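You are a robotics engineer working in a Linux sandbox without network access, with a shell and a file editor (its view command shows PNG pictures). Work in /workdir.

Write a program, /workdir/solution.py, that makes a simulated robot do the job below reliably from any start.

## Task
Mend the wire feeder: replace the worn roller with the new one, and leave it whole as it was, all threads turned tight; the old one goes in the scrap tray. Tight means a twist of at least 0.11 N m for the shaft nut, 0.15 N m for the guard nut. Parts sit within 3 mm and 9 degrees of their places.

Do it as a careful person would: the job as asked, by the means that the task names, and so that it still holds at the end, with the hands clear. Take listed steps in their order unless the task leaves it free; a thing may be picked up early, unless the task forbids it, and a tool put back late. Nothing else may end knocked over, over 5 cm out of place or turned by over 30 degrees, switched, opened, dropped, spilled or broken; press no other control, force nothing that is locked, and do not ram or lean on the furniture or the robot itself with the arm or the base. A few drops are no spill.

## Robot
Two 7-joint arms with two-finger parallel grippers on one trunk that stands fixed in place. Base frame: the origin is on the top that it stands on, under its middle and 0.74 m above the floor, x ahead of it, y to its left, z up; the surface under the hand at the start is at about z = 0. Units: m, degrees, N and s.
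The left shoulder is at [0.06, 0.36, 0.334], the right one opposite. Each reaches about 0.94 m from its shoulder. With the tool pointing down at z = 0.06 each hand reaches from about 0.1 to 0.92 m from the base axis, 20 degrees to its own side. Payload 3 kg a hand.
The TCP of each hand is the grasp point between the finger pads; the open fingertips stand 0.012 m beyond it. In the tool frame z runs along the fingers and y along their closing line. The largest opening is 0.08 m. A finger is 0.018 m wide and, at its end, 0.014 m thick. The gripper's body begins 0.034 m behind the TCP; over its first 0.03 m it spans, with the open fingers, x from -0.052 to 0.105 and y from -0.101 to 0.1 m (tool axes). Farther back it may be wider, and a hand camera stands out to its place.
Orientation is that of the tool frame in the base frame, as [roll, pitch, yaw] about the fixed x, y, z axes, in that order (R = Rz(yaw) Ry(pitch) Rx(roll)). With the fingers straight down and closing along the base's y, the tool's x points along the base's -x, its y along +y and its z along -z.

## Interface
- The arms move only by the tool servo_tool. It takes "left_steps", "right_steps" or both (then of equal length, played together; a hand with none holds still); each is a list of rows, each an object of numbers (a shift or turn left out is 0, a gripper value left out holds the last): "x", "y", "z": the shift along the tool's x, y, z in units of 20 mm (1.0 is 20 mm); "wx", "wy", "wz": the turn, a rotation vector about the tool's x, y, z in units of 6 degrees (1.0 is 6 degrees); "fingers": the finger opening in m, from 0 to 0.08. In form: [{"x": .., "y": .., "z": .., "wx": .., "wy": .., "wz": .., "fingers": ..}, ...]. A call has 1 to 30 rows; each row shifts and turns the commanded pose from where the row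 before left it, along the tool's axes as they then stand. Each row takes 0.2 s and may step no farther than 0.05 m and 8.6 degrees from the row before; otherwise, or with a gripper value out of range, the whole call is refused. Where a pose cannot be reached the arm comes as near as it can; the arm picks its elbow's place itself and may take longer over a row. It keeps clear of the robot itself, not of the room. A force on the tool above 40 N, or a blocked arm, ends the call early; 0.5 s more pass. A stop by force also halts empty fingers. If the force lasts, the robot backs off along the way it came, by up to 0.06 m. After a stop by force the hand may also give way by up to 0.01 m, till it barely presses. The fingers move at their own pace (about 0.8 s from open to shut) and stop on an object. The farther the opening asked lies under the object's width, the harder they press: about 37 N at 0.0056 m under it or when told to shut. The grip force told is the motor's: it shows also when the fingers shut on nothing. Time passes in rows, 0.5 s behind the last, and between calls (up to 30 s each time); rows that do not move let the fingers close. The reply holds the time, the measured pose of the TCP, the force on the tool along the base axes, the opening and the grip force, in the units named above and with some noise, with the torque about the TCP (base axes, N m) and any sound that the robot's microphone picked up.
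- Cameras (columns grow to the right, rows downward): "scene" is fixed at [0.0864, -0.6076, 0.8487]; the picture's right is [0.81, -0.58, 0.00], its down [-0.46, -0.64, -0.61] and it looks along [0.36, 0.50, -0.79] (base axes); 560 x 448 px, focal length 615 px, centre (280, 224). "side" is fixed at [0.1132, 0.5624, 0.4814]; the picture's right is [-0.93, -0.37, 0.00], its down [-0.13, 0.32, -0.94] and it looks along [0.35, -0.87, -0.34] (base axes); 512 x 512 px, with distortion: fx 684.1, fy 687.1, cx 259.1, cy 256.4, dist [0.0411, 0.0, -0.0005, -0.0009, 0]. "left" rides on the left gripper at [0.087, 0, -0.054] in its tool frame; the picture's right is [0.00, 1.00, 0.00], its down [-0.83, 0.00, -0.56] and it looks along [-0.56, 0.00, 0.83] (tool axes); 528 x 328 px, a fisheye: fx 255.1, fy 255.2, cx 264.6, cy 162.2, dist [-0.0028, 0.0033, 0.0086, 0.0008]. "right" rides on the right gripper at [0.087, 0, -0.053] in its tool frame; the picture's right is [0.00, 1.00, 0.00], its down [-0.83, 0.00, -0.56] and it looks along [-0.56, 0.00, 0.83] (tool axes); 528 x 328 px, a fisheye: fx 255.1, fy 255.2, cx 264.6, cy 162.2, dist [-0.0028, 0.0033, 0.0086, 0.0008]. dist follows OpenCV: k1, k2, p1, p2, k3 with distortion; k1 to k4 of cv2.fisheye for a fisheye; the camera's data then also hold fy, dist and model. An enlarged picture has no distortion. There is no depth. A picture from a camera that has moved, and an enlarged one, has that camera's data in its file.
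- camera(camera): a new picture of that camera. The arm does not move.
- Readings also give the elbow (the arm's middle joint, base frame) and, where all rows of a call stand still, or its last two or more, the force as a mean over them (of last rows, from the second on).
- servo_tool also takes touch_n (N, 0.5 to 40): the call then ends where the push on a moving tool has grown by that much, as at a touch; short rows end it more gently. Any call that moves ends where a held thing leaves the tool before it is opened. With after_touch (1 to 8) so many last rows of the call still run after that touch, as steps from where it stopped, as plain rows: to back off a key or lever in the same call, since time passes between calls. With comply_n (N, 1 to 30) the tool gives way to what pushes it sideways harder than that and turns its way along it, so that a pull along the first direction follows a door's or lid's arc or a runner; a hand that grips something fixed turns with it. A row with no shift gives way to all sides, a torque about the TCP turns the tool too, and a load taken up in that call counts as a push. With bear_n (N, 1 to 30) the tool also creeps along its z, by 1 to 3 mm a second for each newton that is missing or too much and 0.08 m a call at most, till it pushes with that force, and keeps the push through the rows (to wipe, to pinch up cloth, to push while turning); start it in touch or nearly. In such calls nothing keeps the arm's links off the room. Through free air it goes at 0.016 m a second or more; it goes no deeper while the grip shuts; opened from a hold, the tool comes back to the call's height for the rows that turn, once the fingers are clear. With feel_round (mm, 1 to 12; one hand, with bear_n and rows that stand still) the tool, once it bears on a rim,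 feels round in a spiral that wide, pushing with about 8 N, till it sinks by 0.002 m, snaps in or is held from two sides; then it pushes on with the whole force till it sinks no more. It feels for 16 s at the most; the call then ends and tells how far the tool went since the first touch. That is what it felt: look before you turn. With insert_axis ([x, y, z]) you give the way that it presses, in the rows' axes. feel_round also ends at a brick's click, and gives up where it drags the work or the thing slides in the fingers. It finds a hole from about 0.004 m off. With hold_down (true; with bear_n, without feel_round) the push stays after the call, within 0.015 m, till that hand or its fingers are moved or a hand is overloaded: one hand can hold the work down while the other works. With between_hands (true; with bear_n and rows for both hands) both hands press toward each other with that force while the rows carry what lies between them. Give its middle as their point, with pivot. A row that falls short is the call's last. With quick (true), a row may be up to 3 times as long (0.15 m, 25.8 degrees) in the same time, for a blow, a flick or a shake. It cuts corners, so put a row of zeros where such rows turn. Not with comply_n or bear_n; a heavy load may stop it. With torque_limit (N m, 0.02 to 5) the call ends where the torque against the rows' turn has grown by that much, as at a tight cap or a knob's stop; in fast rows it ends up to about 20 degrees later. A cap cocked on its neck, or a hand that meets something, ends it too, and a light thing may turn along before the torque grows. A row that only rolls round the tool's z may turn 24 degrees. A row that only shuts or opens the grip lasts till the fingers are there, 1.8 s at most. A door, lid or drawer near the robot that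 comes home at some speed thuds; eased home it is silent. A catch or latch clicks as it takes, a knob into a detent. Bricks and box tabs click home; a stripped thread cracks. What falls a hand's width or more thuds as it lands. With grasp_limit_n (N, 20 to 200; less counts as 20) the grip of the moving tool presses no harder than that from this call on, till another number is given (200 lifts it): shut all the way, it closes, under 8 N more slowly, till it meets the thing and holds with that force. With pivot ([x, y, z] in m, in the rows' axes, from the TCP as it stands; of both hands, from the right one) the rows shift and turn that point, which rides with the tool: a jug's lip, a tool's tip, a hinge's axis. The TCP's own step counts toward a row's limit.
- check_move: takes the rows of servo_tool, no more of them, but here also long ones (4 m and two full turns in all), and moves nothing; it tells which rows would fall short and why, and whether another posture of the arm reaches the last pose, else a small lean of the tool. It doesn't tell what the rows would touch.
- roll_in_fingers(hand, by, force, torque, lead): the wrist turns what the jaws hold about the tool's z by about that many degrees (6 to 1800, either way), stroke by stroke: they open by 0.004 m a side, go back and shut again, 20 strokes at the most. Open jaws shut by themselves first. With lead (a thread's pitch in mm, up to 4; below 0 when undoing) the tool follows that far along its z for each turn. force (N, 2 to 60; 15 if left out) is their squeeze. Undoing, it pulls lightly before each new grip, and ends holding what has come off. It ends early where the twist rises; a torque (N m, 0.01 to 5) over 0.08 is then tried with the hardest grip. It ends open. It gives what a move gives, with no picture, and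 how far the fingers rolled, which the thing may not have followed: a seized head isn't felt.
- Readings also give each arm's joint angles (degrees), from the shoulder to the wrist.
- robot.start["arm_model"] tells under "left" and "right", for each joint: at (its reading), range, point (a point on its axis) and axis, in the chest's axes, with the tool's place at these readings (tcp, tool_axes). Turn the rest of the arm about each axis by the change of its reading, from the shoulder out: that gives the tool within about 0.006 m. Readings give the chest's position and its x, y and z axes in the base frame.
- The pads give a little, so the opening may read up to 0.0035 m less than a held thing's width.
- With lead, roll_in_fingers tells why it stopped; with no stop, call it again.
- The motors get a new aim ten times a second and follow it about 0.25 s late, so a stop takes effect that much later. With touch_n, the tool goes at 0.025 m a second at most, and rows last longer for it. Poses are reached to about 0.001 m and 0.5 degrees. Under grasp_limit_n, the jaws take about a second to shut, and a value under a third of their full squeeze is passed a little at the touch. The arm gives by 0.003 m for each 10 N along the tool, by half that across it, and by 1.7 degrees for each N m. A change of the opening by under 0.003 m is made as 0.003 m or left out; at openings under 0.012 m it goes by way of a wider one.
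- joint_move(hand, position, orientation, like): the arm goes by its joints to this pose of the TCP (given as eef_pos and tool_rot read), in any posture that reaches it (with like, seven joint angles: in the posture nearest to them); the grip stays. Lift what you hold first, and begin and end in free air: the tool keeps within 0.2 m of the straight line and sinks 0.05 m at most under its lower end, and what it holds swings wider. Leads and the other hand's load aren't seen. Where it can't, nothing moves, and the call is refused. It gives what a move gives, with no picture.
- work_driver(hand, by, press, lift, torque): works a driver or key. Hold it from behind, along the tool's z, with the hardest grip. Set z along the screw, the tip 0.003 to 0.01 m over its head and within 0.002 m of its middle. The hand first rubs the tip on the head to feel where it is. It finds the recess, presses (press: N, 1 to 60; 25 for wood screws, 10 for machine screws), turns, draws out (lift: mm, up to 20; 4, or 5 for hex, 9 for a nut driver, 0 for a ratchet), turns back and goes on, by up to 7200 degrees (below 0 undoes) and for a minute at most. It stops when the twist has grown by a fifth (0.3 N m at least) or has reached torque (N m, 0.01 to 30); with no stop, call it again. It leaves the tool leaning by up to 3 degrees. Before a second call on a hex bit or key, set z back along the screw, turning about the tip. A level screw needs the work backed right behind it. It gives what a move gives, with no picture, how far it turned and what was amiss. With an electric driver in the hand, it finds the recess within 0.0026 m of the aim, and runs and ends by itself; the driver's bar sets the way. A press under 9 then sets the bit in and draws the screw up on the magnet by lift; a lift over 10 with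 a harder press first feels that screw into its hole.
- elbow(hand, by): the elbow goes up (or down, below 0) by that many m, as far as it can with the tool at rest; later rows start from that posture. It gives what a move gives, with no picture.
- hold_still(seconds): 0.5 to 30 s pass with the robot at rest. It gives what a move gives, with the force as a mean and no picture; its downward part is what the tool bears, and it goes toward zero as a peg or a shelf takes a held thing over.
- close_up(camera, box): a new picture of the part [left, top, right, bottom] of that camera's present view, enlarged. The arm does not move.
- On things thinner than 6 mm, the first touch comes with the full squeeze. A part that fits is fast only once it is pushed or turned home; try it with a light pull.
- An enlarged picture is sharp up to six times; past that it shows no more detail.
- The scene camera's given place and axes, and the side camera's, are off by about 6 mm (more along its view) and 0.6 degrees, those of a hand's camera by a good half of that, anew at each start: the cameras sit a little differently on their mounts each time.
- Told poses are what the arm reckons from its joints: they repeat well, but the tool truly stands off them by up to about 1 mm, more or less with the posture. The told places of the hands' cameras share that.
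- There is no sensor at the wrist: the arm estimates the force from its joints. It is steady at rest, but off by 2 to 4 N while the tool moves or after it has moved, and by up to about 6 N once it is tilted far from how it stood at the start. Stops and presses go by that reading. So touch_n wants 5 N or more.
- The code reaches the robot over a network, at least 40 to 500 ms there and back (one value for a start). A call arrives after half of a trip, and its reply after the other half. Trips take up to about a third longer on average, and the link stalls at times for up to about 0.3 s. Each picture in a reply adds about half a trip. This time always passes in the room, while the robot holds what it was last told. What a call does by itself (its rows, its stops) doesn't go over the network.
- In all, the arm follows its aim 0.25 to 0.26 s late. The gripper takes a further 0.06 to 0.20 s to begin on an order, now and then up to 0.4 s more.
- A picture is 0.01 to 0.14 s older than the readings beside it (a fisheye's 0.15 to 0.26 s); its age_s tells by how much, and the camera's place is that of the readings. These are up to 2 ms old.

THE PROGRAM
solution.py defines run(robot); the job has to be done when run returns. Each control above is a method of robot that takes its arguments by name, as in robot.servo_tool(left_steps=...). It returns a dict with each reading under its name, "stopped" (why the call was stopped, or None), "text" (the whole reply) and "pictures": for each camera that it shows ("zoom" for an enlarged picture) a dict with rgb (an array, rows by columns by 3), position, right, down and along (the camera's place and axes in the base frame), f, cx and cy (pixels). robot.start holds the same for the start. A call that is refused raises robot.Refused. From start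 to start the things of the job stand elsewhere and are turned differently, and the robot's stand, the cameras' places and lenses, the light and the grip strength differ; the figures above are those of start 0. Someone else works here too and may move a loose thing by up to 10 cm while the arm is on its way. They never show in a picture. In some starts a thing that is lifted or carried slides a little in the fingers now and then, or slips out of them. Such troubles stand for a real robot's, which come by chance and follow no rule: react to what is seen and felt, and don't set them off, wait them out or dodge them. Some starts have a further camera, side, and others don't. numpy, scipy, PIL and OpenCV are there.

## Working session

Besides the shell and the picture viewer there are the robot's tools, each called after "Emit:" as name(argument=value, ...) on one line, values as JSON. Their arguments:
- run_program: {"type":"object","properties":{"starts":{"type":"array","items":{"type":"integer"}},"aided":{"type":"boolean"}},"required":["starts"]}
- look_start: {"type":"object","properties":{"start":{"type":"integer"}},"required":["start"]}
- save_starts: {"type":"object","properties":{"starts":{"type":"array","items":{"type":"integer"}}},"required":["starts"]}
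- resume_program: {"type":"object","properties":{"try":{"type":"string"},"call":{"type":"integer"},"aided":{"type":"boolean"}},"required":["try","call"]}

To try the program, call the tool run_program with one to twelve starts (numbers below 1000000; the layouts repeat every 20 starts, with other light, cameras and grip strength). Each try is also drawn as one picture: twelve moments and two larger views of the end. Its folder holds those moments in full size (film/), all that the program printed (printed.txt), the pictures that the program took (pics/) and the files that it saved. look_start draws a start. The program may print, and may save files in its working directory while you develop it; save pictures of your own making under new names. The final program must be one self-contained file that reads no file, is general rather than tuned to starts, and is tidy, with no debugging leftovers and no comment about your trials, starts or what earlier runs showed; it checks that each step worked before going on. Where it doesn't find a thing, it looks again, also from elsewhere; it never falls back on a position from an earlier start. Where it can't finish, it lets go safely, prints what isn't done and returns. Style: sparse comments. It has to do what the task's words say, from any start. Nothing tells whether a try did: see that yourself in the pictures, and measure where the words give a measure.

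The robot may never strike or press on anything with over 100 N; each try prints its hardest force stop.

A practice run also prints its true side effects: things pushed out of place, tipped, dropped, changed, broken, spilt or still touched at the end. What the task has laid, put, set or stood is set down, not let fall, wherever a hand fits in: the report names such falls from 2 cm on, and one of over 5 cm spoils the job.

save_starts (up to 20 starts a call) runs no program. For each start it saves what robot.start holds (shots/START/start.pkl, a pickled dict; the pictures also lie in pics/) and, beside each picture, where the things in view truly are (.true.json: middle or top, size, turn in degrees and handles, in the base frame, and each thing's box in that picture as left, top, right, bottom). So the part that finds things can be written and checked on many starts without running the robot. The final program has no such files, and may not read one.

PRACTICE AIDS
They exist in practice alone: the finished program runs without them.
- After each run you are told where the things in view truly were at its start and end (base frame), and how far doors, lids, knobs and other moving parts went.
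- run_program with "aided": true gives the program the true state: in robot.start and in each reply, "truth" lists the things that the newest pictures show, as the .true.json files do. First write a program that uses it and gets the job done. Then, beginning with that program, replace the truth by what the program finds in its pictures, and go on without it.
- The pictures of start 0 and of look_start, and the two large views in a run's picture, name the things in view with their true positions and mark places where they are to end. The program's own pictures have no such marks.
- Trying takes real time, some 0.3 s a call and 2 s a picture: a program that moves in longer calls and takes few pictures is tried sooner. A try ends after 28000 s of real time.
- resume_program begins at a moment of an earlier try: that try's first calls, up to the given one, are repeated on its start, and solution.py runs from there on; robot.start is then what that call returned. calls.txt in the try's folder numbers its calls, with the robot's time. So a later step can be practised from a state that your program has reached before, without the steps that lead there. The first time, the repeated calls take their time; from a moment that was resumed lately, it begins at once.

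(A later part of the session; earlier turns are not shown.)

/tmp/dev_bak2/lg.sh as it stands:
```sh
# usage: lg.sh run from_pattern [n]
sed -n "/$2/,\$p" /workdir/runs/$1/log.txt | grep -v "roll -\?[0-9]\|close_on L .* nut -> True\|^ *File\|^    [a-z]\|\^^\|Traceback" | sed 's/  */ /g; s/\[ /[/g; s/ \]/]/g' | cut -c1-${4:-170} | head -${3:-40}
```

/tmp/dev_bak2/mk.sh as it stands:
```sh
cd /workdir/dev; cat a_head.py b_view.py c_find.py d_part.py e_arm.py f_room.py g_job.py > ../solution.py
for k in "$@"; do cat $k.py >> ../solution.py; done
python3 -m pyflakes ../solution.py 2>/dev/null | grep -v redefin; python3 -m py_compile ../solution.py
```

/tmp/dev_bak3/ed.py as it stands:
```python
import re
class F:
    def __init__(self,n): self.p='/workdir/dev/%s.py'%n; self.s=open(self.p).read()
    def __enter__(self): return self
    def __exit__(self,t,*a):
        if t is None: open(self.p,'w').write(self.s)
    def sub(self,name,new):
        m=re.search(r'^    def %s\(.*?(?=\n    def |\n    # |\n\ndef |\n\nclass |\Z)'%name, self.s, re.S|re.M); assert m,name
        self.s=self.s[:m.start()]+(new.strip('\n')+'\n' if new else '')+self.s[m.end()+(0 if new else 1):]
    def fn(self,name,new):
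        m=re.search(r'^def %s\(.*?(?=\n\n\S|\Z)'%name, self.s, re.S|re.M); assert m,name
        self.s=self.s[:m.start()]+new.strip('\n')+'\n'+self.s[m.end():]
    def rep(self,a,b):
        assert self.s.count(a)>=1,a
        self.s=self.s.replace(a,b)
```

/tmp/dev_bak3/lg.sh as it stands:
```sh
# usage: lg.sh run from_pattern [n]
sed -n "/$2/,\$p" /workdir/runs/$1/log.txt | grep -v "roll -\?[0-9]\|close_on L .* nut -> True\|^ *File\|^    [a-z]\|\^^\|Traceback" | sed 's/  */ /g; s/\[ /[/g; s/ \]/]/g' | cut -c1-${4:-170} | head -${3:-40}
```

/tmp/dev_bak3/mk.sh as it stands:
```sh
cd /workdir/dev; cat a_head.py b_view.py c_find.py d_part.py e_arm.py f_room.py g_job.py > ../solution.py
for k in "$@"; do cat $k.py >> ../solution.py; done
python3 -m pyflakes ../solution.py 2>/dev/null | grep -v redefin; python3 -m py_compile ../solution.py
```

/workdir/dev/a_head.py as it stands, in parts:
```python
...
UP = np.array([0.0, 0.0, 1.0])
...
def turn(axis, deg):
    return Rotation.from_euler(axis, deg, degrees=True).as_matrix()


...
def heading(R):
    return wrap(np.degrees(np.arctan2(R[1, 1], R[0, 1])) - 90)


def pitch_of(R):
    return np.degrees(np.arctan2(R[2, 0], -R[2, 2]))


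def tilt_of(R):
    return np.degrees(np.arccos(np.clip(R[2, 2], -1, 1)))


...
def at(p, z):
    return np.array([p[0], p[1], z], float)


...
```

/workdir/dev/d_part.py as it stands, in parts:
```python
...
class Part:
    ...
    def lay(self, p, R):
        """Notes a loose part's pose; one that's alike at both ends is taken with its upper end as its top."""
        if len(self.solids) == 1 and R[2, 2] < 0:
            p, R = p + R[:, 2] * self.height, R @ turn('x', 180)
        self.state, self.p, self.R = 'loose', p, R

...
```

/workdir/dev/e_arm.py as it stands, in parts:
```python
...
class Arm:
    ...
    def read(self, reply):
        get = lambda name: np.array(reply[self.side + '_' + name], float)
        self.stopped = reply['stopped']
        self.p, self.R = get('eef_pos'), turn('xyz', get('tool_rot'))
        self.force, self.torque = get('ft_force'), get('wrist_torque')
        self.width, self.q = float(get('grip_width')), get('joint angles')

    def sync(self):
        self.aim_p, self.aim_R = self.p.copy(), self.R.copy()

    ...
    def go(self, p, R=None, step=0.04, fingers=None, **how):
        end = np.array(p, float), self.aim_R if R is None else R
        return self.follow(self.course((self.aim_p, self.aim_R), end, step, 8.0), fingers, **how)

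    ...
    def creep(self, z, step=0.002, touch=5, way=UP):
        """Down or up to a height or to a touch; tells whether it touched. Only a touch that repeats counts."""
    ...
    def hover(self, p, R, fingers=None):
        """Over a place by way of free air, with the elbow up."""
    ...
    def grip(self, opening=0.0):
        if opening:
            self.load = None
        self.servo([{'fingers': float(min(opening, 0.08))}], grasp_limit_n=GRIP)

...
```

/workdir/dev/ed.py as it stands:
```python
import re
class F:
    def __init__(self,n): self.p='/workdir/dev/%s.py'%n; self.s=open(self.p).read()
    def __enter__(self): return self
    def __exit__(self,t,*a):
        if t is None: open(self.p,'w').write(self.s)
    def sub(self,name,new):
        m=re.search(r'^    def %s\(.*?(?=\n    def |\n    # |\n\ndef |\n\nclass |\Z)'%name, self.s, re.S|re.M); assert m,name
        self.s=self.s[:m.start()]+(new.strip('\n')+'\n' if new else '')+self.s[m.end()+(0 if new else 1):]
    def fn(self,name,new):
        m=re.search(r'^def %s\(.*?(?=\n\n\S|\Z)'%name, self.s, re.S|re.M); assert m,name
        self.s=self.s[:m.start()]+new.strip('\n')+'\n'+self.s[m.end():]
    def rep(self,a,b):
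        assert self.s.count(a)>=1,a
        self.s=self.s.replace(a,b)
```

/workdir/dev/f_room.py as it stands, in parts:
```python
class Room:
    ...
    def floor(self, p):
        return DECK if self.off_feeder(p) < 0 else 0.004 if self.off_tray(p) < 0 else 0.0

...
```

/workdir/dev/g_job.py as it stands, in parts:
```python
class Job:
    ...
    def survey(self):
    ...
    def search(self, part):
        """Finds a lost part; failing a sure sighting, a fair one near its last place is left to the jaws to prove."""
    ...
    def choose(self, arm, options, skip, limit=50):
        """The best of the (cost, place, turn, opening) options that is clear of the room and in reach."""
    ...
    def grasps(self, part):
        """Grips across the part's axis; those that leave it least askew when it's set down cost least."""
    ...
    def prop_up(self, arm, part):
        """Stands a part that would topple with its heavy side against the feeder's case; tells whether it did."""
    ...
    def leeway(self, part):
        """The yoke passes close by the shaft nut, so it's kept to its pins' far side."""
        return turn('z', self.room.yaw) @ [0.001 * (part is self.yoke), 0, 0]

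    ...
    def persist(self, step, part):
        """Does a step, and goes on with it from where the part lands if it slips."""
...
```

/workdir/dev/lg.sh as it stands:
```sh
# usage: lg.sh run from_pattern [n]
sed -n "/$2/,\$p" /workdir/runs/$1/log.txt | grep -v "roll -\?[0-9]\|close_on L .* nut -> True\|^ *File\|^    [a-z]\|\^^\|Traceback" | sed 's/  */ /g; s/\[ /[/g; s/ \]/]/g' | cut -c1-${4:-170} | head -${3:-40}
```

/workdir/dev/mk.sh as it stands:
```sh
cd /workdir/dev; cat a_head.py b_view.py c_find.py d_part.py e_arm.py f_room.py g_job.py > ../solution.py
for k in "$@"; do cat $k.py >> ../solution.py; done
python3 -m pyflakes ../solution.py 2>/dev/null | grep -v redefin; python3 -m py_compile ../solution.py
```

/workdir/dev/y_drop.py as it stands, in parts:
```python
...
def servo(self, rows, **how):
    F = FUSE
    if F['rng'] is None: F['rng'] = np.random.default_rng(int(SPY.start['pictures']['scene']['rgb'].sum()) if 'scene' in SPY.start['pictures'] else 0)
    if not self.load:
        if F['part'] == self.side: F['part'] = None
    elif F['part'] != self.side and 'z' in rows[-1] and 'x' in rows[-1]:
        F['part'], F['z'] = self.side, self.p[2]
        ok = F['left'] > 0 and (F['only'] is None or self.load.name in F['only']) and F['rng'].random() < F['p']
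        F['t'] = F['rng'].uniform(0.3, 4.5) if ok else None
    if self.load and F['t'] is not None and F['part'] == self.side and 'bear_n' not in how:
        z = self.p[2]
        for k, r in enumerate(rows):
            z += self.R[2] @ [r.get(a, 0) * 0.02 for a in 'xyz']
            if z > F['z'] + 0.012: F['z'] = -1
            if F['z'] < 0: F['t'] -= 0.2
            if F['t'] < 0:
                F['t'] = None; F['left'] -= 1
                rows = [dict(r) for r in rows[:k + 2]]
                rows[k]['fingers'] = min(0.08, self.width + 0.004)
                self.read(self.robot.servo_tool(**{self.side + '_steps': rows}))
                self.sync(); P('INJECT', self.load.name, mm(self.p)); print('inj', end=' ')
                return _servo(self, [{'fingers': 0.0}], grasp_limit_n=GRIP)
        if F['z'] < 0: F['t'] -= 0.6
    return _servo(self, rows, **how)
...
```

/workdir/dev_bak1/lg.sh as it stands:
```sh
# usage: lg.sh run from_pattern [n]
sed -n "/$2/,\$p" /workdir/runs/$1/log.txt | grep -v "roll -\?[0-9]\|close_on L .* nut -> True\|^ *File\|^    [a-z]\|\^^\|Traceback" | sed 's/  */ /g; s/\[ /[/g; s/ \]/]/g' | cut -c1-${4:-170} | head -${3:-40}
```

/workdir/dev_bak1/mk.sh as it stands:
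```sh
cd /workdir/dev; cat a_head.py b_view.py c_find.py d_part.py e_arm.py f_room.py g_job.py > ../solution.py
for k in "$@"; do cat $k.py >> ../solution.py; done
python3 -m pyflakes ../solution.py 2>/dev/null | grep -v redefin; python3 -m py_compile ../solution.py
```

```bash
cd /workdir; bash dev/lg.sh 054_start401 "remove yoke" 36 200 | grep -v "search\|locate"; echo ......; bash dev/lg.sh 054_start402 "remove yoke" 18 200;  echo ......; bash dev/lg.sh 054_start402 "fit yoke" 26 200
```

```text
 204.8 > remove yoke #104
 204.8 > pick L yoke #104
 204.8 choose L [104] yoke -> ([346.7 -229.3 79.9] y-180/p-12 0.0800)
 213.2 still_there L yoke -> True | tcp [347.7 -229. 140.3] F [-0.4 -0.4 -0.2] w 0.0799 q3 12 | est [345.4 -229.3 45.] 0 t0 seated true [345 -230 60] y-90.0 t0
 218.7 creep 0.0799 -> False | tcp [348.1 -229. 79.5] F [-1.4 -0.6 -0.2] w 0.0799 q3 12
 220.8 close_on L yoke -> True | tcp [348.1 -229.4 79.9] F [-0.5 -3.7 0.6] w 0.0694 q3 12 | est [345.4 -229.3 45.] 0 t0 held true [345 -230 60] y-90.0 t0
 225.7 creep 0.1079 -> True | tcp [348.2 -229.3 84.6] F [0.4 -0.8 -1.9] w 0.0694 q3 12
 230.5 creep 0.1079 -> True | tcp [348.3 -229.6 84.7] F [-0.9 -0.7 -2.3] w 0.0694 q3 12
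 235.1 creep 0.1079 -> True | tcp [347.9 -229.5 85.] F [0.4 -2. -2.1] w 0.0694 q3 13
 239.8 creep 0.1079 -> True | tcp [348.4 -229.4 84.8] F [-2.8 -3.8 -2.] w 0.0694 q3 13
 244.3 creep 0.1079 -> True | tcp [347.8 -229.2 85.] F [0.4 -2.7 -0.7] w 0.0694 q3 13
 248.8 creep 0.1079 -> True | tcp [347.8 -229.3 85.2] F [0.2 -0.8 -1.9] w 0.0694 q3 14
 252.7 creep 0.0679 -> True | tcp [348. -229.7 80.1] F [1.3 -3.4 0.5] w 0.0694 q3 14
 259.9 creep 0.0980 -> False | tcp [344.8 -228.3 97.3] F [0. -0.6 -0.5] w 0.0 q3 10
 263.7 creep 0.0830 -> True | tcp [345. -229.1 87.4] F [0. 2.6 0.9] w 0.0 q3 10
 265.5 height_of L yoke -> -0.0006 | tcp [344.5 -229.1 170.5] F [0.9 0.2 0.] w 0.0 q3 13 | est [345.4 -229.3 45.] 0 t0 lost true [345 -230 60] y-90.0 t0
 282.9 fit_pose 3 views 0.50 [345.5 -229.4 58.6] t3 true [345 -230 60] y-90.0 t0
 282.9 > remove yoke #150
 282.9 > pick L yoke #150
 282.9 choose L [104] yoke -> ([346.7 -229.3 79.9] y-180/p-12 0.0800)
 309.1 creep 0.0799 -> False | tcp [346.2 -229.2 79.7] F [-0.7 -1. -0.5] w 0.0797 q3 16
 310.8 close_on L yoke -> True | tcp [346.1 -229.5 80.] F [-1.1 -1.3 0.1] w 0.0694 q3 16 | est [345.4 -229.3 45.] 0 t0 held true [345 -229 60] y-90.0 t0
 315.6 creep 0.1080 -> False | tcp [346.2 -229.4 107.2] F [0. 0.6 -0.6] w 0.0694 q3 16
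 315.6 draw_up L yoke -> None | tcp [346.2 -229.4 107.2] F [0. 0.6 -0.6] w 0.0694 q3 16 | est [345.4 -229.3 45.] 0 t0 held true [345 -229 88] y-90.0 t0
 315.6 pick -> True | tcp [346.2 -229.4 107.2] F [0. 0.6 -0.6] w 0.0694 q3 16 | est [345.4 -229.3 45.] 0 t0 held true [345 -229 88] y-90.0 t0
 315.6 > prop_up L yoke #157
 315.6 choose L [17] yoke -> ([246.8 -170. 35.] y0/p-12 0.0800)
 321.2 carry [211.2 -120.2 0.] y-180/p-12 -> True | tcp [210.1 -119.7 87.4] F [0.5 0.3 -0.8] w 0.0694 q3 23
 328.4 carry [211.2 -120.2 0.] y0/p-12 -> True | tcp [210.5 -119.6 87.4] F [0. -0.1 -1.8] w 0.0694 q3 -34
 330.7 carry [246.8 -170. 35.] y0/p-12 -> True | tcp [246.3 -169.5 81.4] F [0.4 0.8 -0.4] w 0.0694 q3 -29
 333.8 creep 0.0470 -> False | tcp [246.9 -169.9 46.7] F [-0.5 -0.6 -2.3] w 0.0694 q3 -26
 339.3 creep 0.0270 -> True | tcp [246.3 -170.5 35.3] F [0.7 -0.2 -0.9] w 0.0694 q3 -25
 346.3 creep 0.0334 -> False | tcp [249.9 -170.6 35.1] F [0.1 -0.4 2.] w 0.0694 q3 -25
......
 180.7 > remove yoke #101
 180.7 > pick L yoke #101
 180.7 choose L [104] yoke -> ([396.3 -229.3 79.9] y-180/p-12 0.0800)
 186.3 still_there L yoke -> True | tcp [395.9 -229.8 139.5] F [1. 0.2 1.] w 0.0801 q3 14 | est [395. -229.3 45.] 0 t0 seated true [395 -230 60] y-90.0 t0
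 191.1 creep 0.0799 -> False | tcp [395.9 -229.8 80.2] F [0.6 0.7 0.3] w 0.0801 q3 14
 192.8 close_on L yoke -> True | tcp [395.9 -229.7 80.3] F [0.5 1.2 1.1] w 0.0694 q3 14 | est [395. -229.3 45.] 0 t0 held true [395 -230 60] y-90.0 t0
 197.3 creep 0.1083 -> True | tcp [395.8 -230. 84.9] F [1. 0.3 -2.6] w 0.0694 q3 14
 201.5 creep 0.1083 -> False | tcp [398.1 -229.1 108.1] F [1. 0.2 -1.8] w 0.0694 q3 15
 201.5 draw_up L yoke -> None | tcp [398.1 -229.1 108.1] F [1. 0.2 -1.8] w 0.0694 q3 15 | est [395. -229.3 45.] 0 t0 held true [397 -229 88] y-90.0 t0
 201.5 pick -> True | tcp [398.1 -229.1 108.1] F [1. 0.2 -1.8] w 0.0694 q3 15 | est [395. -229.3 45.] 0 t0 held true [397 -229 88] y-90.0 t0
 201.5 > prop_up L yoke #113
 201.5 choose L [21] yoke -> ([296.6 -211.8 35.3] y0/p-12 0.0800)
 206.3 carry [261.2 -160. 0.] y-179/p-11 -> True | tcp [261.3 -159.1 84.6] F [1.4 0.6 -0.7] w 0.069 q3 20
 213.1 carry [261.2 -160. 0.] y0/p-12 -> True | tcp [261.2 -159.7 87.3] F [0.8 1.2 0.5] w 0.069 q3 -29
 215.3 carry [296.6 -211.8 35.3] y0/p-12 -> True | tcp [296.5 -211.7 81.8] F [-0.2 1.1 -1.9] w 0.069 q3 -26
 218.0 creep 0.0473 -> False | tcp [296.5 -211.7 47.2] F [0.6 1.1 0.1] w 0.069 q3 -24
 222.7 creep 0.0273 -> True | tcp [296.4 -212. 39.2] F [-0.6 1. 1.] w 0.069 q3 -23
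 227.4 creep 0.0370 -> True | tcp [297.6 -211.7 39.3] F [-0.8 1.2 1.2] w 0.069 q3 -23
......
 708.7 > fit yoke #425
 708.7 > pick L yoke #425
 708.7 choose L [104] yoke -> ([297.2 -211.7 38.9] y0/p-12 0.0800)
 714.8 still_there L yoke -> True | tcp [297.4 -211.2 99.] F [-0.1 0. 0.6] w 0.0801 q3 -30 | est [298.4 -211.8 4.] -180 t0 loose true [299 -212 15] y91.0 t3
 719.2 creep 0.0389 -> False | tcp [297.1 -211.7 38.2] F [0. 1.4 0.6] w 0.0801 q3 -26
 720.7 close_on L yoke -> True | tcp [297.1 -211.6 38.3] F [0.1 1.5 0.7] w 0.069 q3 -26 | est [298.4 -211.8 4.] -180 t0 held true [299 -212 15] y90.0 t3
 720.7 pick -> True | tcp [297.1 -211.6 38.3] F [0.1 1.5 0.7] w 0.069 q3 -26 | est [298.4 -211.8 4.] -180 t0 held true [299 -212 15] y90.0 t3
 720.7 > slide_on L yoke #432
 720.7 choose L [1] yoke -> ([396.4 -229.3 79.3] y-180/p-12 0.0780)
 723.2 carry [261.2 -160. 0.] y0/p-12 -> True | tcp [262. -159.5 65.8] F [-0.2 0.4 0.] w 0.069 q3 -30
 728.9 carry [261.2 -160. 0.] y-180/p-12 -> True | tcp [262. -159.7 86.3] F [1. 0.5 -1.7] w 0.0689 q3 34
 733.4 carry [397.4 -229.3 111.3] y-180/p-12 -> True | tcp [396.8 -230.4 127.2] F [0.7 -0.1 -1.] w 0.0689 q3 31
 737.7 creep 0.1003 -> True | tcp [397.2 -228.9 104.9] F [1.8 1.3 1.4] w 0.0689 q3 30
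 738.9 creep 0.0753 -> True | tcp [397.2 -229. 104.9] F [1.4 0.6 1.1] w 0.0689 q3 30
 749.4 #441 servo_tool STOP stopped in row 5 (left hand): it sank and bears again, or is held from two sides; the commanded pose is now the measured one
 750.7 creep 0.0753 -> True | tcp [396.8 -229.2 86.4] F [0.5 0.5 1.] w 0.0689 q3 31
 769.0 creep 0.0753 -> True | tcp [396.6 -229.2 86.1] F [3.5 -3.4 -1.3] w 0.0689 q3 31
 773.6 #445 servo_tool STOP stopped in row 5 (left hand): it sank and bears again, or is held from two sides; the commanded pose is now the measured one
 773.6 slide_on -> True | tcp [396.9 -229.3 85.8] F [0. 0.9 0.6] w 0.0689 q3 31 | est [298.4 -211.8 4.] -180 t0 held true [395 -230 60] y-91.0 t0
 779.9 creep 0.0980 -> False | tcp [395.1 -229.8 98.] F [0.7 0.1 -0.3] w 0.0 q3 27
 783.4 creep 0.0830 -> True | tcp [395.3 -229.7 87.7] F [-0.1 0.1 1.5] w 0.0 q3 26
 785.0 height_of L yoke -> -0.0003 | tcp [393.9 -229.8 170.4] F [0.7 0.5 0.] w 0.0 q3 30 | est [395. -229.3 45.] 0 t0 seated true [395 -230 60] y-91.0 t0
 785.0 > fit guard #452
 785.0 > pick L guard #452
 785.0 choose L [52] guard -> ([218.4 -18.2 21.] y-90/p0 0.0273)
 789.4 inspect L guard [218.4 -18.2 0.] 0.0120 -> True | est [218. -17.2 0.] 1 t0 loose true [219 -19 11] y-90.0 t0
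```

```bash
cd /workdir; python3 - <<'E'
import glob, re
import numpy as np
for run in sorted(glob.glob('runs/0[345]*_start*')):
    try: L = open(run + '/log.txt').read().split('\n')
    except Exception: continue
    for i, l in enumerate(L):
        if re.search(r'close_on . yoke -> True', l) and ' 45. ]' in l.replace('45.]', '45. ]'):
            n = 0
            for m in L[i + 1:i + 9]:
                if 'creep' in m and '-> True' in m: n += 1
                elif 'creep' in m or 'draw_up' in m: break
            tcp = np.array(re.search(r'tcp \[(.*?)\]', l).group(1).split(), float)
            est = np.array(re.search(r'est \[(.*?)\]', l).group(1).split(), float)
            tr = round((est[0] - 345) / 50) * 50 + 345
            F = re.search(r'F \[(.*?)\]', l).group(1).split()
            if int(run[5:8]) >= 40: print(run[5:8], run[14:], l.split()[2], 'tcp-est %.1f est-true %.1f' % (tcp[0] - est[0], est[0] - tr), 'catch' * n, end=' | ')
E
```

```text
040 240 R tcp-est -0.2 est-true -1.2  | 040 240 R tcp-est 0.6 est-true -1.2  | 040 241 R tcp-est -0.9 est-true 0.0  | 040 242 R tcp-est 0.2 est-true -0.4  | 040 243 R tcp-est -0.2 est-true -0.1  | 040 243 R tcp-est -0.5 est-true -0.1 catchcatchcatch | 040 244 R tcp-est -0.1 est-true 0.2 catch | 040 245 R tcp-est -0.6 est-true 0.3  | 040 246 R tcp-est 0.2 est-true 0.0  | 040 247 R tcp-est -1.3 est-true 0.5  | 040 248 R tcp-est 0.3 est-true -0.1  | 040 249 R tcp-est 0.1 est-true 0.0 catch | 040 249 R tcp-est -0.3 est-true 0.0  | 040 249 R tcp-est -0.7 est-true 0.0  | 040 250 R tcp-est 0.6 est-true -0.4  | 040 251 R tcp-est 0.3 est-true 0.7  | 042 253 R tcp-est 0.6 est-true 0.3  | 042 254 R tcp-est -0.2 est-true -0.2  | 042 255 R tcp-est 0.0 est-true 0.1  | 042 256 R tcp-est -0.3 est-true 0.5  | 042 257 R tcp-est 0.9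 est-true -0.9 catch | 042 258 R tcp-est -0.3 est-true 0.2  | 042 259 R tcp-est -0.8 est-true -0.4  | 042 260 R tcp-est -0.1 est-true 0.0  | 042 260 R tcp-est 0.3 est-true 0.0  | 042 261 R tcp-est -0.2 est-true 0.0  | 042 262 R tcp-est 0.0 est-true -0.4  | 042 263 R tcp-est 0.8 est-true 0.3  | 043 264 R tcp-est -0.2 est-true 0.3 catch | 043 265 R tcp-est 0.1 est-true 0.2  | 043 266 R tcp-est -0.2 est-true 0.0  | 043 267 R tcp-est 0.0 est-true 0.3  | 043 268 R tcp-est 0.1 est-true -0.2  | 043 270 R tcp-est -0.4 est-true 0.0 catch | 043 271 R tcp-est -0.5 est-true 0.4  | 043 271 L tcp-est 0.1 est-true 0.4 catch | 043 272 R tcp-est 0.0 est-true 0.0  | 043 273 R tcp-est 0.3 est-true 0.3  | 043 274 R tcp-est 0.7 est-true 0.2  | 043 274 R tcp-est -0.3 est-true 0.2  | 043 274 R tcp-est 0.6 est-true 0.2  | 043 275 R tcp-est -0.1 est-true -0.1  | 046 281 L tcp-est -0.3 est-true -0.3  | 046 283 L tcp-est -0.4 est-true 0.3  | 046 286 L tcp-est -0.4 est-true 0.0  | 046 291 L tcp-est 0.3 est-true -0.9  | 046 292 L tcp-est -0.1 est-true 0.4  | 046 297 L tcp-est 0.1 est-true -0.2  | 047 300 R tcp-est -0.1 est-true 0.1  | 047 300 R tcp-est 0.0 est-true 0.1  | 047 300 R tcp-est -0.6 est-true 0.1  | 047 301 R tcp-est 0.1 est-true -0.2  | 047 302 R tcp-est -1.2 est-true 0.1  | 047 303 R tcp-est -0.4 est-true 0.1  | 047 309 R tcp-est 0.2 est-true -0.1  | 047 312 R tcp-est -0.1 est-true 0.1  | 047 313 R tcp-est -0.2 est-true 0.6  | 047 315 R tcp-est -0.2 est-true 0.3  | 047 316 R tcp-est 0.0 est-true -0.4  | 047 318 R tcp-est 0.3 est-true 0.1  | 047 319 R tcp-est -0.9 est-true -0.1  | 047 319 R tcp-est 0.1 est-true -0.1 catch | 048 400 R tcp-est -0.1 est-true 0.0  | 048 401 R tcp-est -0.1 est-true 0.4 catch | 048 402 R tcp-est 0.0 est-true -0.2  | 048 403 R tcp-est -0.3 est-true -0.5  | 048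 404 R tcp-est -0.3 est-true -0.3  | 048 405 R tcp-est 0.5 est-true 0.5  | 048 406 R tcp-est -0.2 est-true 0.0  | 048 407 R tcp-est -0.8 est-true -0.1  | 048 408 R tcp-est -0.3 est-true 0.2  | 048 409 R tcp-est -0.1 est-true -0.4  | 048 410 R tcp-est -0.4 est-true 0.3  | 048 411 R tcp-est 0.5 est-true -0.3 catch | 049 401 L tcp-est 0.8 est-true 0.5  | 049 406 L tcp-est 1.0 est-true -0.1 catch | 049 409 L tcp-est 0.8 est-true -0.5 catch | 049 411 L tcp-est 0.9 est-true -0.2  | 050 401 L tcp-est 1.1 est-true 0.5  | 050 403 L tcp-est 1.2 est-true -0.6  | 050 408 L tcp-est 0.6 est-true 0.1  | 050 411 L tcp-est 1.6 est-true -0.4 catch | 054 401 L tcp-est 2.7 est-true 0.4 catchcatchcatchcatchcatchcatchcatch | 054 401 L tcp-est 0.7 est-true 0.4  | 054 402 L tcp-est 0.9 est-true 0.0 catch | 054 412 L tcp-est 0.1 est-true -0.1  | 054 413 L tcp-est 1.8 est-true 0.6  | 054 413 L tcp-est 1.2 est-true 0.6  | 
```

```bash
cd /workdir; grep -n "def draw_up" -A 22 /tmp/dev_bak3/g_job.py; grep -n "yoke" /tmp/dev_bak3/g_job.py | head -40
```

```text
471:    def draw_up(self, arm, part):
472-        """Lifts the held part off its pin, a little to the side where it catches. One that jams is pressed back down."""
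473-        foot, low = arm.aim_p + self.leeway(part) / 2, arm.p[2] - 0.012
474-        clear = part.tip + 0.004 + part.lift(arm.R @ part.twist) - (arm.R @ part.offset)[2]
475-        for shift in (0, 0.001, -0.0007, 0.002, -0.0015, 0):
476-            arm.go(foot + turn('z', self.room.yaw) @ [shift, 0, 0], touch_n=20)
477-            if not arm.creep(max(clear, arm.p[2] + 0.004), touch=12):
478-                return
479-            foot[2] = max(foot[2], arm.p[2] - 0.003)
480-        self.tried.append((arm.p, arm.R))
481-        arm.creep(low, touch=10)
482-        arm.grip(part.width + 0.008)
483-        part.state = 'lost'
484-        if apart(part.middle(), self.room.on_feeder(part.seat)) < 0.006:
485-            self.height_of(arm, part)
486-        raise Slipped(part)
487-
488-    def leeway(self, part):
489-        """The yoke passes close by the shaft nut, so it's kept to its pins' far side."""
490-        return turn('z', self.room.yaw) @ [0.001 * (part is self.yoke), 0, 0]
491-
492-    def unscrew(self, arm, nut):
493-        if not self.reach_for(arm, nut, arm.easy_yaw(nut.p) - STROKE / 2):
6:        self.guard_nut, self.guard, self.yoke, self.shaft_nut, self.collar, self.worn, self.new = self.parts
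139:        elif part is not self.yoke and tilt < 14 and middle[2] - part.height / 2 < room.floor(p) + 0.003 < DECK:
260:                    cost += abs(upright - np.clip(upright, *LEANS)) / 4 + abs(upright) / (5 if part is self.yoke else 30)
362:        if tilt_of(part.R) < 5 and part is not self.yoke:
489:        """The yoke passes close by the shaft nut, so it's kept to its pins' far side."""
490:        return turn('z', self.room.yaw) @ [0.001 * (part is self.yoke), 0, 0]
513:        R = turn('z', self.room.yaw) @ part.twist.T if part is self.yoke else self.seat_pose(part)[1]
515:        if not (self.choose(arm, [(0, goal, R, 0.078)], part) if part is self.yoke else self.fits_seat(part, part.twist)):
523:            if part is self.yoke and not arm.creep(start[2] - 0.011):
529:                arm.servo([{'z': 0.0}] * 5, bear_n=8, feel_round=2 if part is self.yoke else 3, insert_axis=(-R[2]).tolist())
582:                if part is not self.yoke:
590:        arm = self.use(self.right if part is self.yoke else self.left)
606:        elif part is self.yoke:
612:        """The right hand brings a part into the left one's reach, putting the yoke back meanwhile."""
613:        busy = self.right.load is self.yoke
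615:            self.persist(self.fit, self.yoke)
622:            self.persist(self.remove, self.yoke)
627:            if part is not self.yoke:
```

```bash
cd /workdir; cat > dev/x_t.py <<'E'
def work(self):
    self.survey()
    for part in self.parts[:2]: self.persist(self.remove, part)
    A, part = self.left, self.yoke
    p, R, opening = self.choose(A, self.grasps(part), part)
    A.hover(p, R, fingers=opening); A.go(p + UP * 0.06, R, step=0.02)
    out = {}
    for rep in range(3):
        for s in (0.5, 1.0, 1.5, 2.0, 0.0):
            A.go(p + UP * 0.02, R, step=0.01); A.creep(p[2], step=0.004, touch=8)
            A.grip(); x0 = A.p[0]; z0 = A.p[2]; f0 = A.force[0]; A.sync()
            A.go(A.aim_p + [s / 1e3, 0, 0], touch_n=20); x1 = A.p[0]; f1 = A.force[0]
            hit = A.creep(z0 + 0.011, touch=12)
            out.setdefault(s, []).append('%s dx%.1f,%.1f df%.0f z%.1f Fz%.0f' % ('CATCH' if hit else 'ok', (x1 - x0) * 1e3, (A.p[0] - x0) * 1e3, f1 - f0, (A.p[2] - z0) * 1e3, A.force[2]))
            A.go(at([x0, A.aim_p[1]], A.aim_p[2]), touch_n=20)
            A.creep(z0 - 0.004, touch=8)
            A.go(A.aim_p + UP * 0.0005); A.go(A.aim_p - [0.001, 0, 0], touch_n=20)
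            A.grip(0.08); A.sync(); A.go(A.aim_p + UP * 0.02)
    for s in out: print(s, ' | '.join(out[s]))
Job.work = work
E
bash dev/mk.sh z_dbg x_t
```

```text
(no output)
```

Emit:
run_program(starts=[401,402,411,406], aided=true)

```text
start 401: the program ran to its end; ended at 487 s after 293 calls; force stops 0; side effects: none; picture: runs/055_start401/film.png
truly, at the start (base frame, m): new roller middle [0.208, -0.195, 0.008], turned -112.0 degrees; shaft collar middle [0.318, -0.23, 0.069], turned -90.0 degrees; pressure yoke middle [0.345, -0.23, 0.06], turned -90.0 degrees; roller guard middle [0.318, -0.23, 0.106], turned -90.0 degrees; shaft nut middle [0.318, -0.23, 0.082], turned -90.0 degrees; guard nut middle [0.318, -0.278, 0.109], turned -90.0 degrees; worn roller middle [0.318, -0.23, 0.057], turned -90.0 degrees; scrap top [0.273, -0.419, 0.004], turned -93.0 degrees; feeder leaflet middle [0.58, -0.18, 0.133], turned -94.0 degrees; spool nut middle [0.33, -0.1, 0.098], turned -90.0 degrees; wire spool middle [0.33, -0.1, 0.068], turned -90.0 degrees; scrap tray middle [0.273, -0.419, 0.015], turned -93.0 degrees; centre disc middle [0.425, 0.17, 0.014], turned 90.0 degrees
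truly, at the end (base frame, m): new roller middle [0.208, -0.195, 0.008], turned -112.0 degrees; shaft collar middle [0.318, -0.23, 0.069], turned -90.0 degrees; pressure yoke middle [0.345, -0.23, 0.06], turned -90.0 degrees; roller guard middle [0.25, 0.054, 0.011], turned 0.0 degrees; shaft nut middle [0.318, -0.23, 0.082], turned -90.0 degrees; guard nut middle [0.177, -0.098, 0.01], turned -91.0 degrees; worn roller middle [0.318, -0.23, 0.057], turned -90.0 degrees; scrap top [0.273, -0.419, 0.004], turned -93.0 degrees; flower leaflet middle [0.589, 0.395, 0.133], turned -90.0 degrees; spoon petal middle [0.413, 0.54, 0.049], turned 0.0 degrees; spoon leaf middle [0.345, 0.232, 0.034], turned -90.0 degrees; spoon petal middle [0.323, 0.54, 0.049], turned 0.0 degrees; flower stand middle [0.31, 0.395, 0.095], turned -90.0 degrees; petal holder middle [0.425, 0.255, 0.019], turned -90.0 degrees; scrap tray middle [0.273, -0.419, 0.015], turned -93.0 degrees; spoon leaf middle [0.275, 0.232, 0.034], turned -90.0 degrees
0.5 CATCH dx0.0,-0.3 df-0 z4.9 Fz-1 | CATCH dx0.0,-0.4 df-0 z4.8 Fz-2 | ok dx0.0,0.1 df-0 z10.3 Fz-1
1.0 ok dx0.5,0.6 df-2 z10.6 Fz-1 | ok dx0.6,0.5 df-1 z10.7 Fz-1 | ok dx0.3,0.1 df-2 z10.7 Fz-2
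1.5 ok dx0.3,0.5 df-1 z10.7 Fz0 | ok dx0.4,0.6 df-1 z10.6 Fz-1 | ok dx0.6,0.7 df-2 z10.1 Fz-2
2.0 ok dx0.8,0.8 df-1 z10.2 Fz-3 | ok dx0.7,0.8 df-3 z10.0 Fz-3 | ok dx0.3,0.1 df-5 z9.7 Fz-2
0.0 ok dx0.0,0.2 df0 z10.9 Fz-1 | CATCH dx0.0,-0.1 df-0 z4.9 Fz-2 | CATCH dx0.0,0.2 df-0 z4.6 Fz-1
The feeder is mended.

start 402: the program ran to its end; ended at 428 s after 289 calls; force stops 0; side effects: none; picture: runs/055_start402/film.png
truly, at the start (base frame, m): new roller middle [0.257, -0.205, 0.008], turned -129.0 degrees; shaft collar middle [0.368, -0.23, 0.069], turned -90.0 degrees; pressure yoke middle [0.395, -0.23, 0.06], turned -90.0 degrees; roller guard middle [0.368, -0.23, 0.106], turned -90.0 degrees; shaft nut middle [0.368, -0.23, 0.082], turned -90.0 degrees; guard nut middle [0.368, -0.278, 0.109], turned -90.0 degrees; worn roller middle [0.368, -0.23, 0.057], turned -90.0 degrees; scrap top [0.247, -0.44, 0.004], turned 167.0 degrees; spool nut middle [0.38, -0.1, 0.098], turned -90.0 degrees; wire spool middle [0.38, -0.1, 0.068], turned -90.0 degrees; feeder leaflet middle [0.603, -0.194, 0.133], turned -91.0 degrees; scrap tray middle [0.247, -0.44, 0.015], turned 167.0 degrees
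truly, at the end (base frame, m): new roller middle [0.257, -0.205, 0.008], turned -129.0 degrees; shaft collar middle [0.368, -0.23, 0.069], turned -90.0 degrees; pressure yoke middle [0.395, -0.23, 0.06], turned -90.0 degrees; roller guard middle [0.226, -0.019, 0.011], turned -90.0 degrees; shaft nut middle [0.368, -0.23, 0.082], turned -90.0 degrees; guard nut middle [0.227, -0.13, 0.01], turned -91.0 degrees; worn roller middle [0.368, -0.23, 0.057], turned -90.0 degrees; scrap top [0.247, -0.44, 0.004], turned 167.0 degrees; flower stand middle [0.36, 0.395, 0.095], turned -90.0 degrees; flower leaflet middle [0.639, 0.395, 0.133], turned -90.0 degrees; spoon petal middle [0.373, 0.54, 0.049], turned 0.0 degrees; spoon leaf middle [0.395, 0.232, 0.034], turned -90.0 degrees; spoon petal middle [0.463, 0.54, 0.049], turned 0.0 degrees; scrap tray middle [0.247, -0.44, 0.015], turned 167.0 degrees; spoon leaf middle [0.325, 0.232, 0.034], turned -90.0 degrees; petal holder middle [0.475, 0.255, 0.019], turned -90.0 degrees
0.5 ok dx0.0,0.4 df-0 z10.9 Fz-1 | ok dx0.3,0.3 df-1 z10.1 Fz-2 | ok dx0.2,0.4 df-2 z10.6 Fz-0
1.0 ok dx0.0,0.5 df0 z10.9 Fz-1 | CATCH dx0.0,0.1 df0 z4.8 Fz-3 | ok dx0.6,0.5 df-2 z11.3 Fz-0
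1.5 ok dx0.7,0.9 df-3 z9.9 Fz-2 | ok dx0.9,0.5 df-2 z9.5 Fz-2 | ok dx1.0,0.6 df-2 z10.9 Fz-1
2.0 ok dx0.5,0.8 df-3 z9.6 Fz-2 | ok dx0.4,0.3 df-3 z9.3 Fz-2 | ok dx0.6,0.5 df-2 z9.8 Fz-3
0.0 CATCH dx0.0,0.0 df-0 z5.0 Fz-0 | CATCH dx0.0,-0.5 df0 z4.9 Fz-2 | CATCH dx0.0,-0.1 df-0 z4.9 Fz-2
The feeder is mended.

start 411: the program ran to its end; ended at 488 s after 291 calls; force stops 0; side effects: none; picture: runs/055_start411/film.png
truly, at the start (base frame, m): new roller middle [0.212, -0.236, 0.008], turned -175.0 degrees; shaft collar middle [0.318, -0.18, 0.069], turned -90.0 degrees; pressure yoke middle [0.345, -0.18, 0.06], turned -90.0 degrees; roller guard middle [0.318, -0.18, 0.106], turned -90.0 degrees; shaft nut middle [0.318, -0.18, 0.082], turned -90.0 degrees; guard nut middle [0.318, -0.228, 0.109], turned -90.0 degrees; worn roller middle [0.318, -0.18, 0.057], turned -90.0 degrees; scrap top [0.278, -0.36, 0.004], turned 91.0 degrees; feeder leaflet middle [0.548, -0.065, 0.133], turned -84.0 degrees; scrap tray middle [0.278, -0.36, 0.015], turned 91.0 degrees; spool nut middle [0.33, -0.05, 0.098], turned -90.0 degrees; wire spool middle [0.33, -0.05, 0.068], turned -90.0 degrees; centre disc middle [0.425, 0.22, 0.014], turned 90.0 degrees
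truly, at the end (base frame, m): new roller middle [0.212, -0.236, 0.008], turned -175.0 degrees; shaft collar middle [0.318, -0.18, 0.069], turned -90.0 degrees; pressure yoke middle [0.345, -0.18, 0.06], turned -90.0 degrees; roller guard middle [0.179, -0.059, 0.011], turned -90.0 degrees; shaft nut middle [0.318, -0.18, 0.082], turned -90.0 degrees; guard nut middle [0.178, -0.162, 0.01], turned 177.0 degrees; worn roller middle [0.318, -0.18, 0.057], turned -90.0 degrees; scrap top [0.278, -0.36, 0.004], turned 91.0 degrees; flower leaflet middle [0.589, 0.445, 0.133], turned -90.0 degrees; spoon leaf middle [0.345, 0.282, 0.034], turned -90.0 degrees; petal holder middle [0.425, 0.305, 0.019], turned -90.0 degrees; spoon leaf middle [0.275, 0.282, 0.034], turned -90.0 degrees; flower stand middle [0.31, 0.445, 0.095], turned -90.0 degrees; centre disc middle [0.425, 0.22, 0.014], turned 90.0 degrees; stem parts board middle [0.325, 0.265, 0.011], turned -90.0 degrees; spoon petal middle [0.413, 0.59, 0.049], turned 0.0 degrees
0.5 CATCH dx0.1,0.3 df0 z4.8 Fz-1 | ok dx0.0,0.9 df0 z11.4 Fz-3 | CATCH dx0.0,0.1 df-0 z4.9 Fz-2
1.0 ok dx0.2,0.0 df-2 z5.1 Fz-13 | ok dx0.3,0.2 df-1 z9.8 Fz-3 | ok dx0.4,0.4 df-3 z9.9 Fz-3
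1.5 ok dx0.5,0.5 df-3 z10.6 Fz-3 | ok dx0.2,0.4 df-4 z9.9 Fz-3 | ok dx0.5,0.5 df-2 z10.1 Fz-1
2.0 ok dx0.8,1.0 df-3 z10.5 Fz-4 | ok dx0.6,1.3 df-1 z11.3 Fz-1 | ok dx0.8,0.8 df-3 z9.1 Fz-3
0.0 ok dx0.0,-0.3 df-0 z10.7 Fz-2 | ok dx0.1,-0.2 df0 z11.1 Fz-2 | CATCH dx0.0,-0.2 df-0 z4.5 Fz-2
The feeder is mended.

start 406: the program ran to its end; ended at 409 s after 291 calls; force stops 0; side effects: none; picture: runs/055_start406/film.png
truly, at the start (base frame, m): new roller middle [0.185, -0.142, 0.008], turned -163.0 degrees; shaft collar middle [0.368, -0.13, 0.069], turned -90.0 degrees; pressure yoke middle [0.395, -0.13, 0.06], turned -90.0 degrees; roller guard middle [0.368, -0.13, 0.106], turned -90.0 degrees; shaft nut middle [0.368, -0.13, 0.082], turned -90.0 degrees; guard nut middle [0.368, -0.178, 0.109], turned -90.0 degrees; worn roller middle [0.368, -0.13, 0.057], turned -90.0 degrees; scrap top [0.357, -0.325, 0.004], turned 48.0 degrees; feeder leaflet middle [0.587, -0.114, 0.133], turned -77.0 degrees; spool nut middle [0.38, 0.0, 0.098], turned -90.0 degrees; wire spool middle [0.38, 0.0, 0.068], turned -90.0 degrees; scrap tray middle [0.357, -0.325, 0.015], turned 48.0 degrees; centre disc middle [0.475, 0.27, 0.014], turned 90.0 degrees; petal holder middle [0.475, 0.355, 0.019], turned -90.0 degrees
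truly, at the end (base frame, m): new roller middle [0.185, -0.142, 0.008], turned -163.0 degrees; shaft collar middle [0.368, -0.13, 0.069], turned -90.0 degrees; pressure yoke middle [0.394, -0.13, 0.06], turned -90.0 degrees; roller guard middle [0.226, 0.023, 0.011], turned -90.0 degrees; shaft nut middle [0.368, -0.13, 0.082], turned -90.0 degrees; guard nut middle [0.227, -0.082, 0.01], turned -102.0 degrees; worn roller middle [0.368, -0.13, 0.057], turned -90.0 degrees; scrap top [0.357, -0.325, 0.004], turned 48.0 degrees; spoon leaf middle [0.395, 0.332, 0.034], turned -90.0 degrees; spoon leaf middle [0.325, 0.332, 0.034], turned -90.0 degrees; petal holder middle [0.475, 0.355, 0.019], turned -90.0 degrees; stem sleeve middle [0.265, 0.37, 0.028], turned 90.0 degrees; stem sleeve middle [0.265, 0.315, 0.028], turned 90.0 degrees; stem parts board middle [0.375, 0.315, 0.011], turned -90.0 degrees; centre disc middle [0.475, 0.27, 0.014], turned 90.0 degrees; stem sleeve middle [0.265, 0.26, 0.028], turned 90.0 degrees
0.5 ok dx0.0,0.0 df0 z10.2 Fz-2 | ok dx0.0,0.0 df0 z10.7 Fz-2 | CATCH dx0.0,-0.1 df0 z5.0 Fz-4
1.0 CATCH dx0.0,0.1 df0 z5.0 Fz-3 | ok dx0.2,0.5 df-2 z10.7 Fz-3 | ok dx0.2,0.6 df-2 z10.5 Fz-4
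1.5 ok dx0.3,0.5 df-3 z9.8 Fz-3 | ok dx0.8,0.5 df-2 z11.4 Fz-3 | ok dx0.3,0.5 df-2 z10.2 Fz-4
2.0 ok dx0.5,0.6 df-6 z8.9 Fz-4 | ok dx0.4,0.7 df-4 z10.4 Fz-4 | ok dx0.4,0.4 df-5 z9.2 Fz-4
0.0 CATCH dx0.0,-0.1 df-0 z4.9 Fz-4 | CATCH dx0.0,-0.3 df0 z5.0 Fz-2 | CATCH dx0.0,-0.3 df-0 z4.8 Fz-3
The feeder is mended.
```

```bash
cd /workdir; python3 - <<'E'
import sys; sys.path.insert(0,'/workdir/dev')
from ed import F
with F('g_job') as f:
    f.rep("""        foot, low = arm.aim_p + self.leeway(part) / 2, arm.p[2] - 0.012
""", """        arm.sync()
        foot, low = arm.p + 1.8 * self.leeway(part), arm.p[2] - 0.012
""")
    f.rep("""        if tilt_of(part.R) < 5 and not part.recline:
            part.lay(at(part.p, self.room.floor(part.p)), turn('z', heading(part.R)))
        elif shove is None:
            self.search(part)
""", """        if tilt_of(part.R) < 5 and (shove is not None or not part.recline):
            part.lay(at(part.p, self.room.floor(part.p)), turn('z', heading(part.R)))
        else:
            self.search(part)
""")
    f.rep("""        best = pitch_of(turn('y', -part.recline) @ part.twist.T)
""", """        if part.recline and self.prop_up(arm, part):
            return
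        best = pitch_of(turn('y', -part.recline) @ part.twist.T)
""")
    f.rep("""        elif arm.load and not (part.recline and self.prop_up(arm, part)):
""", """        elif arm.load:
""")
E
sed -i "s/F\['rng'\].uniform(0.3, 4.5)/F['rng'].uniform(0.3, 9.0 if self.load.name == 'yoke' else 4.5)/" dev/y_drop.py; bash dev/mk.sh z_dbg y_drop
```

```text
(no output)
```

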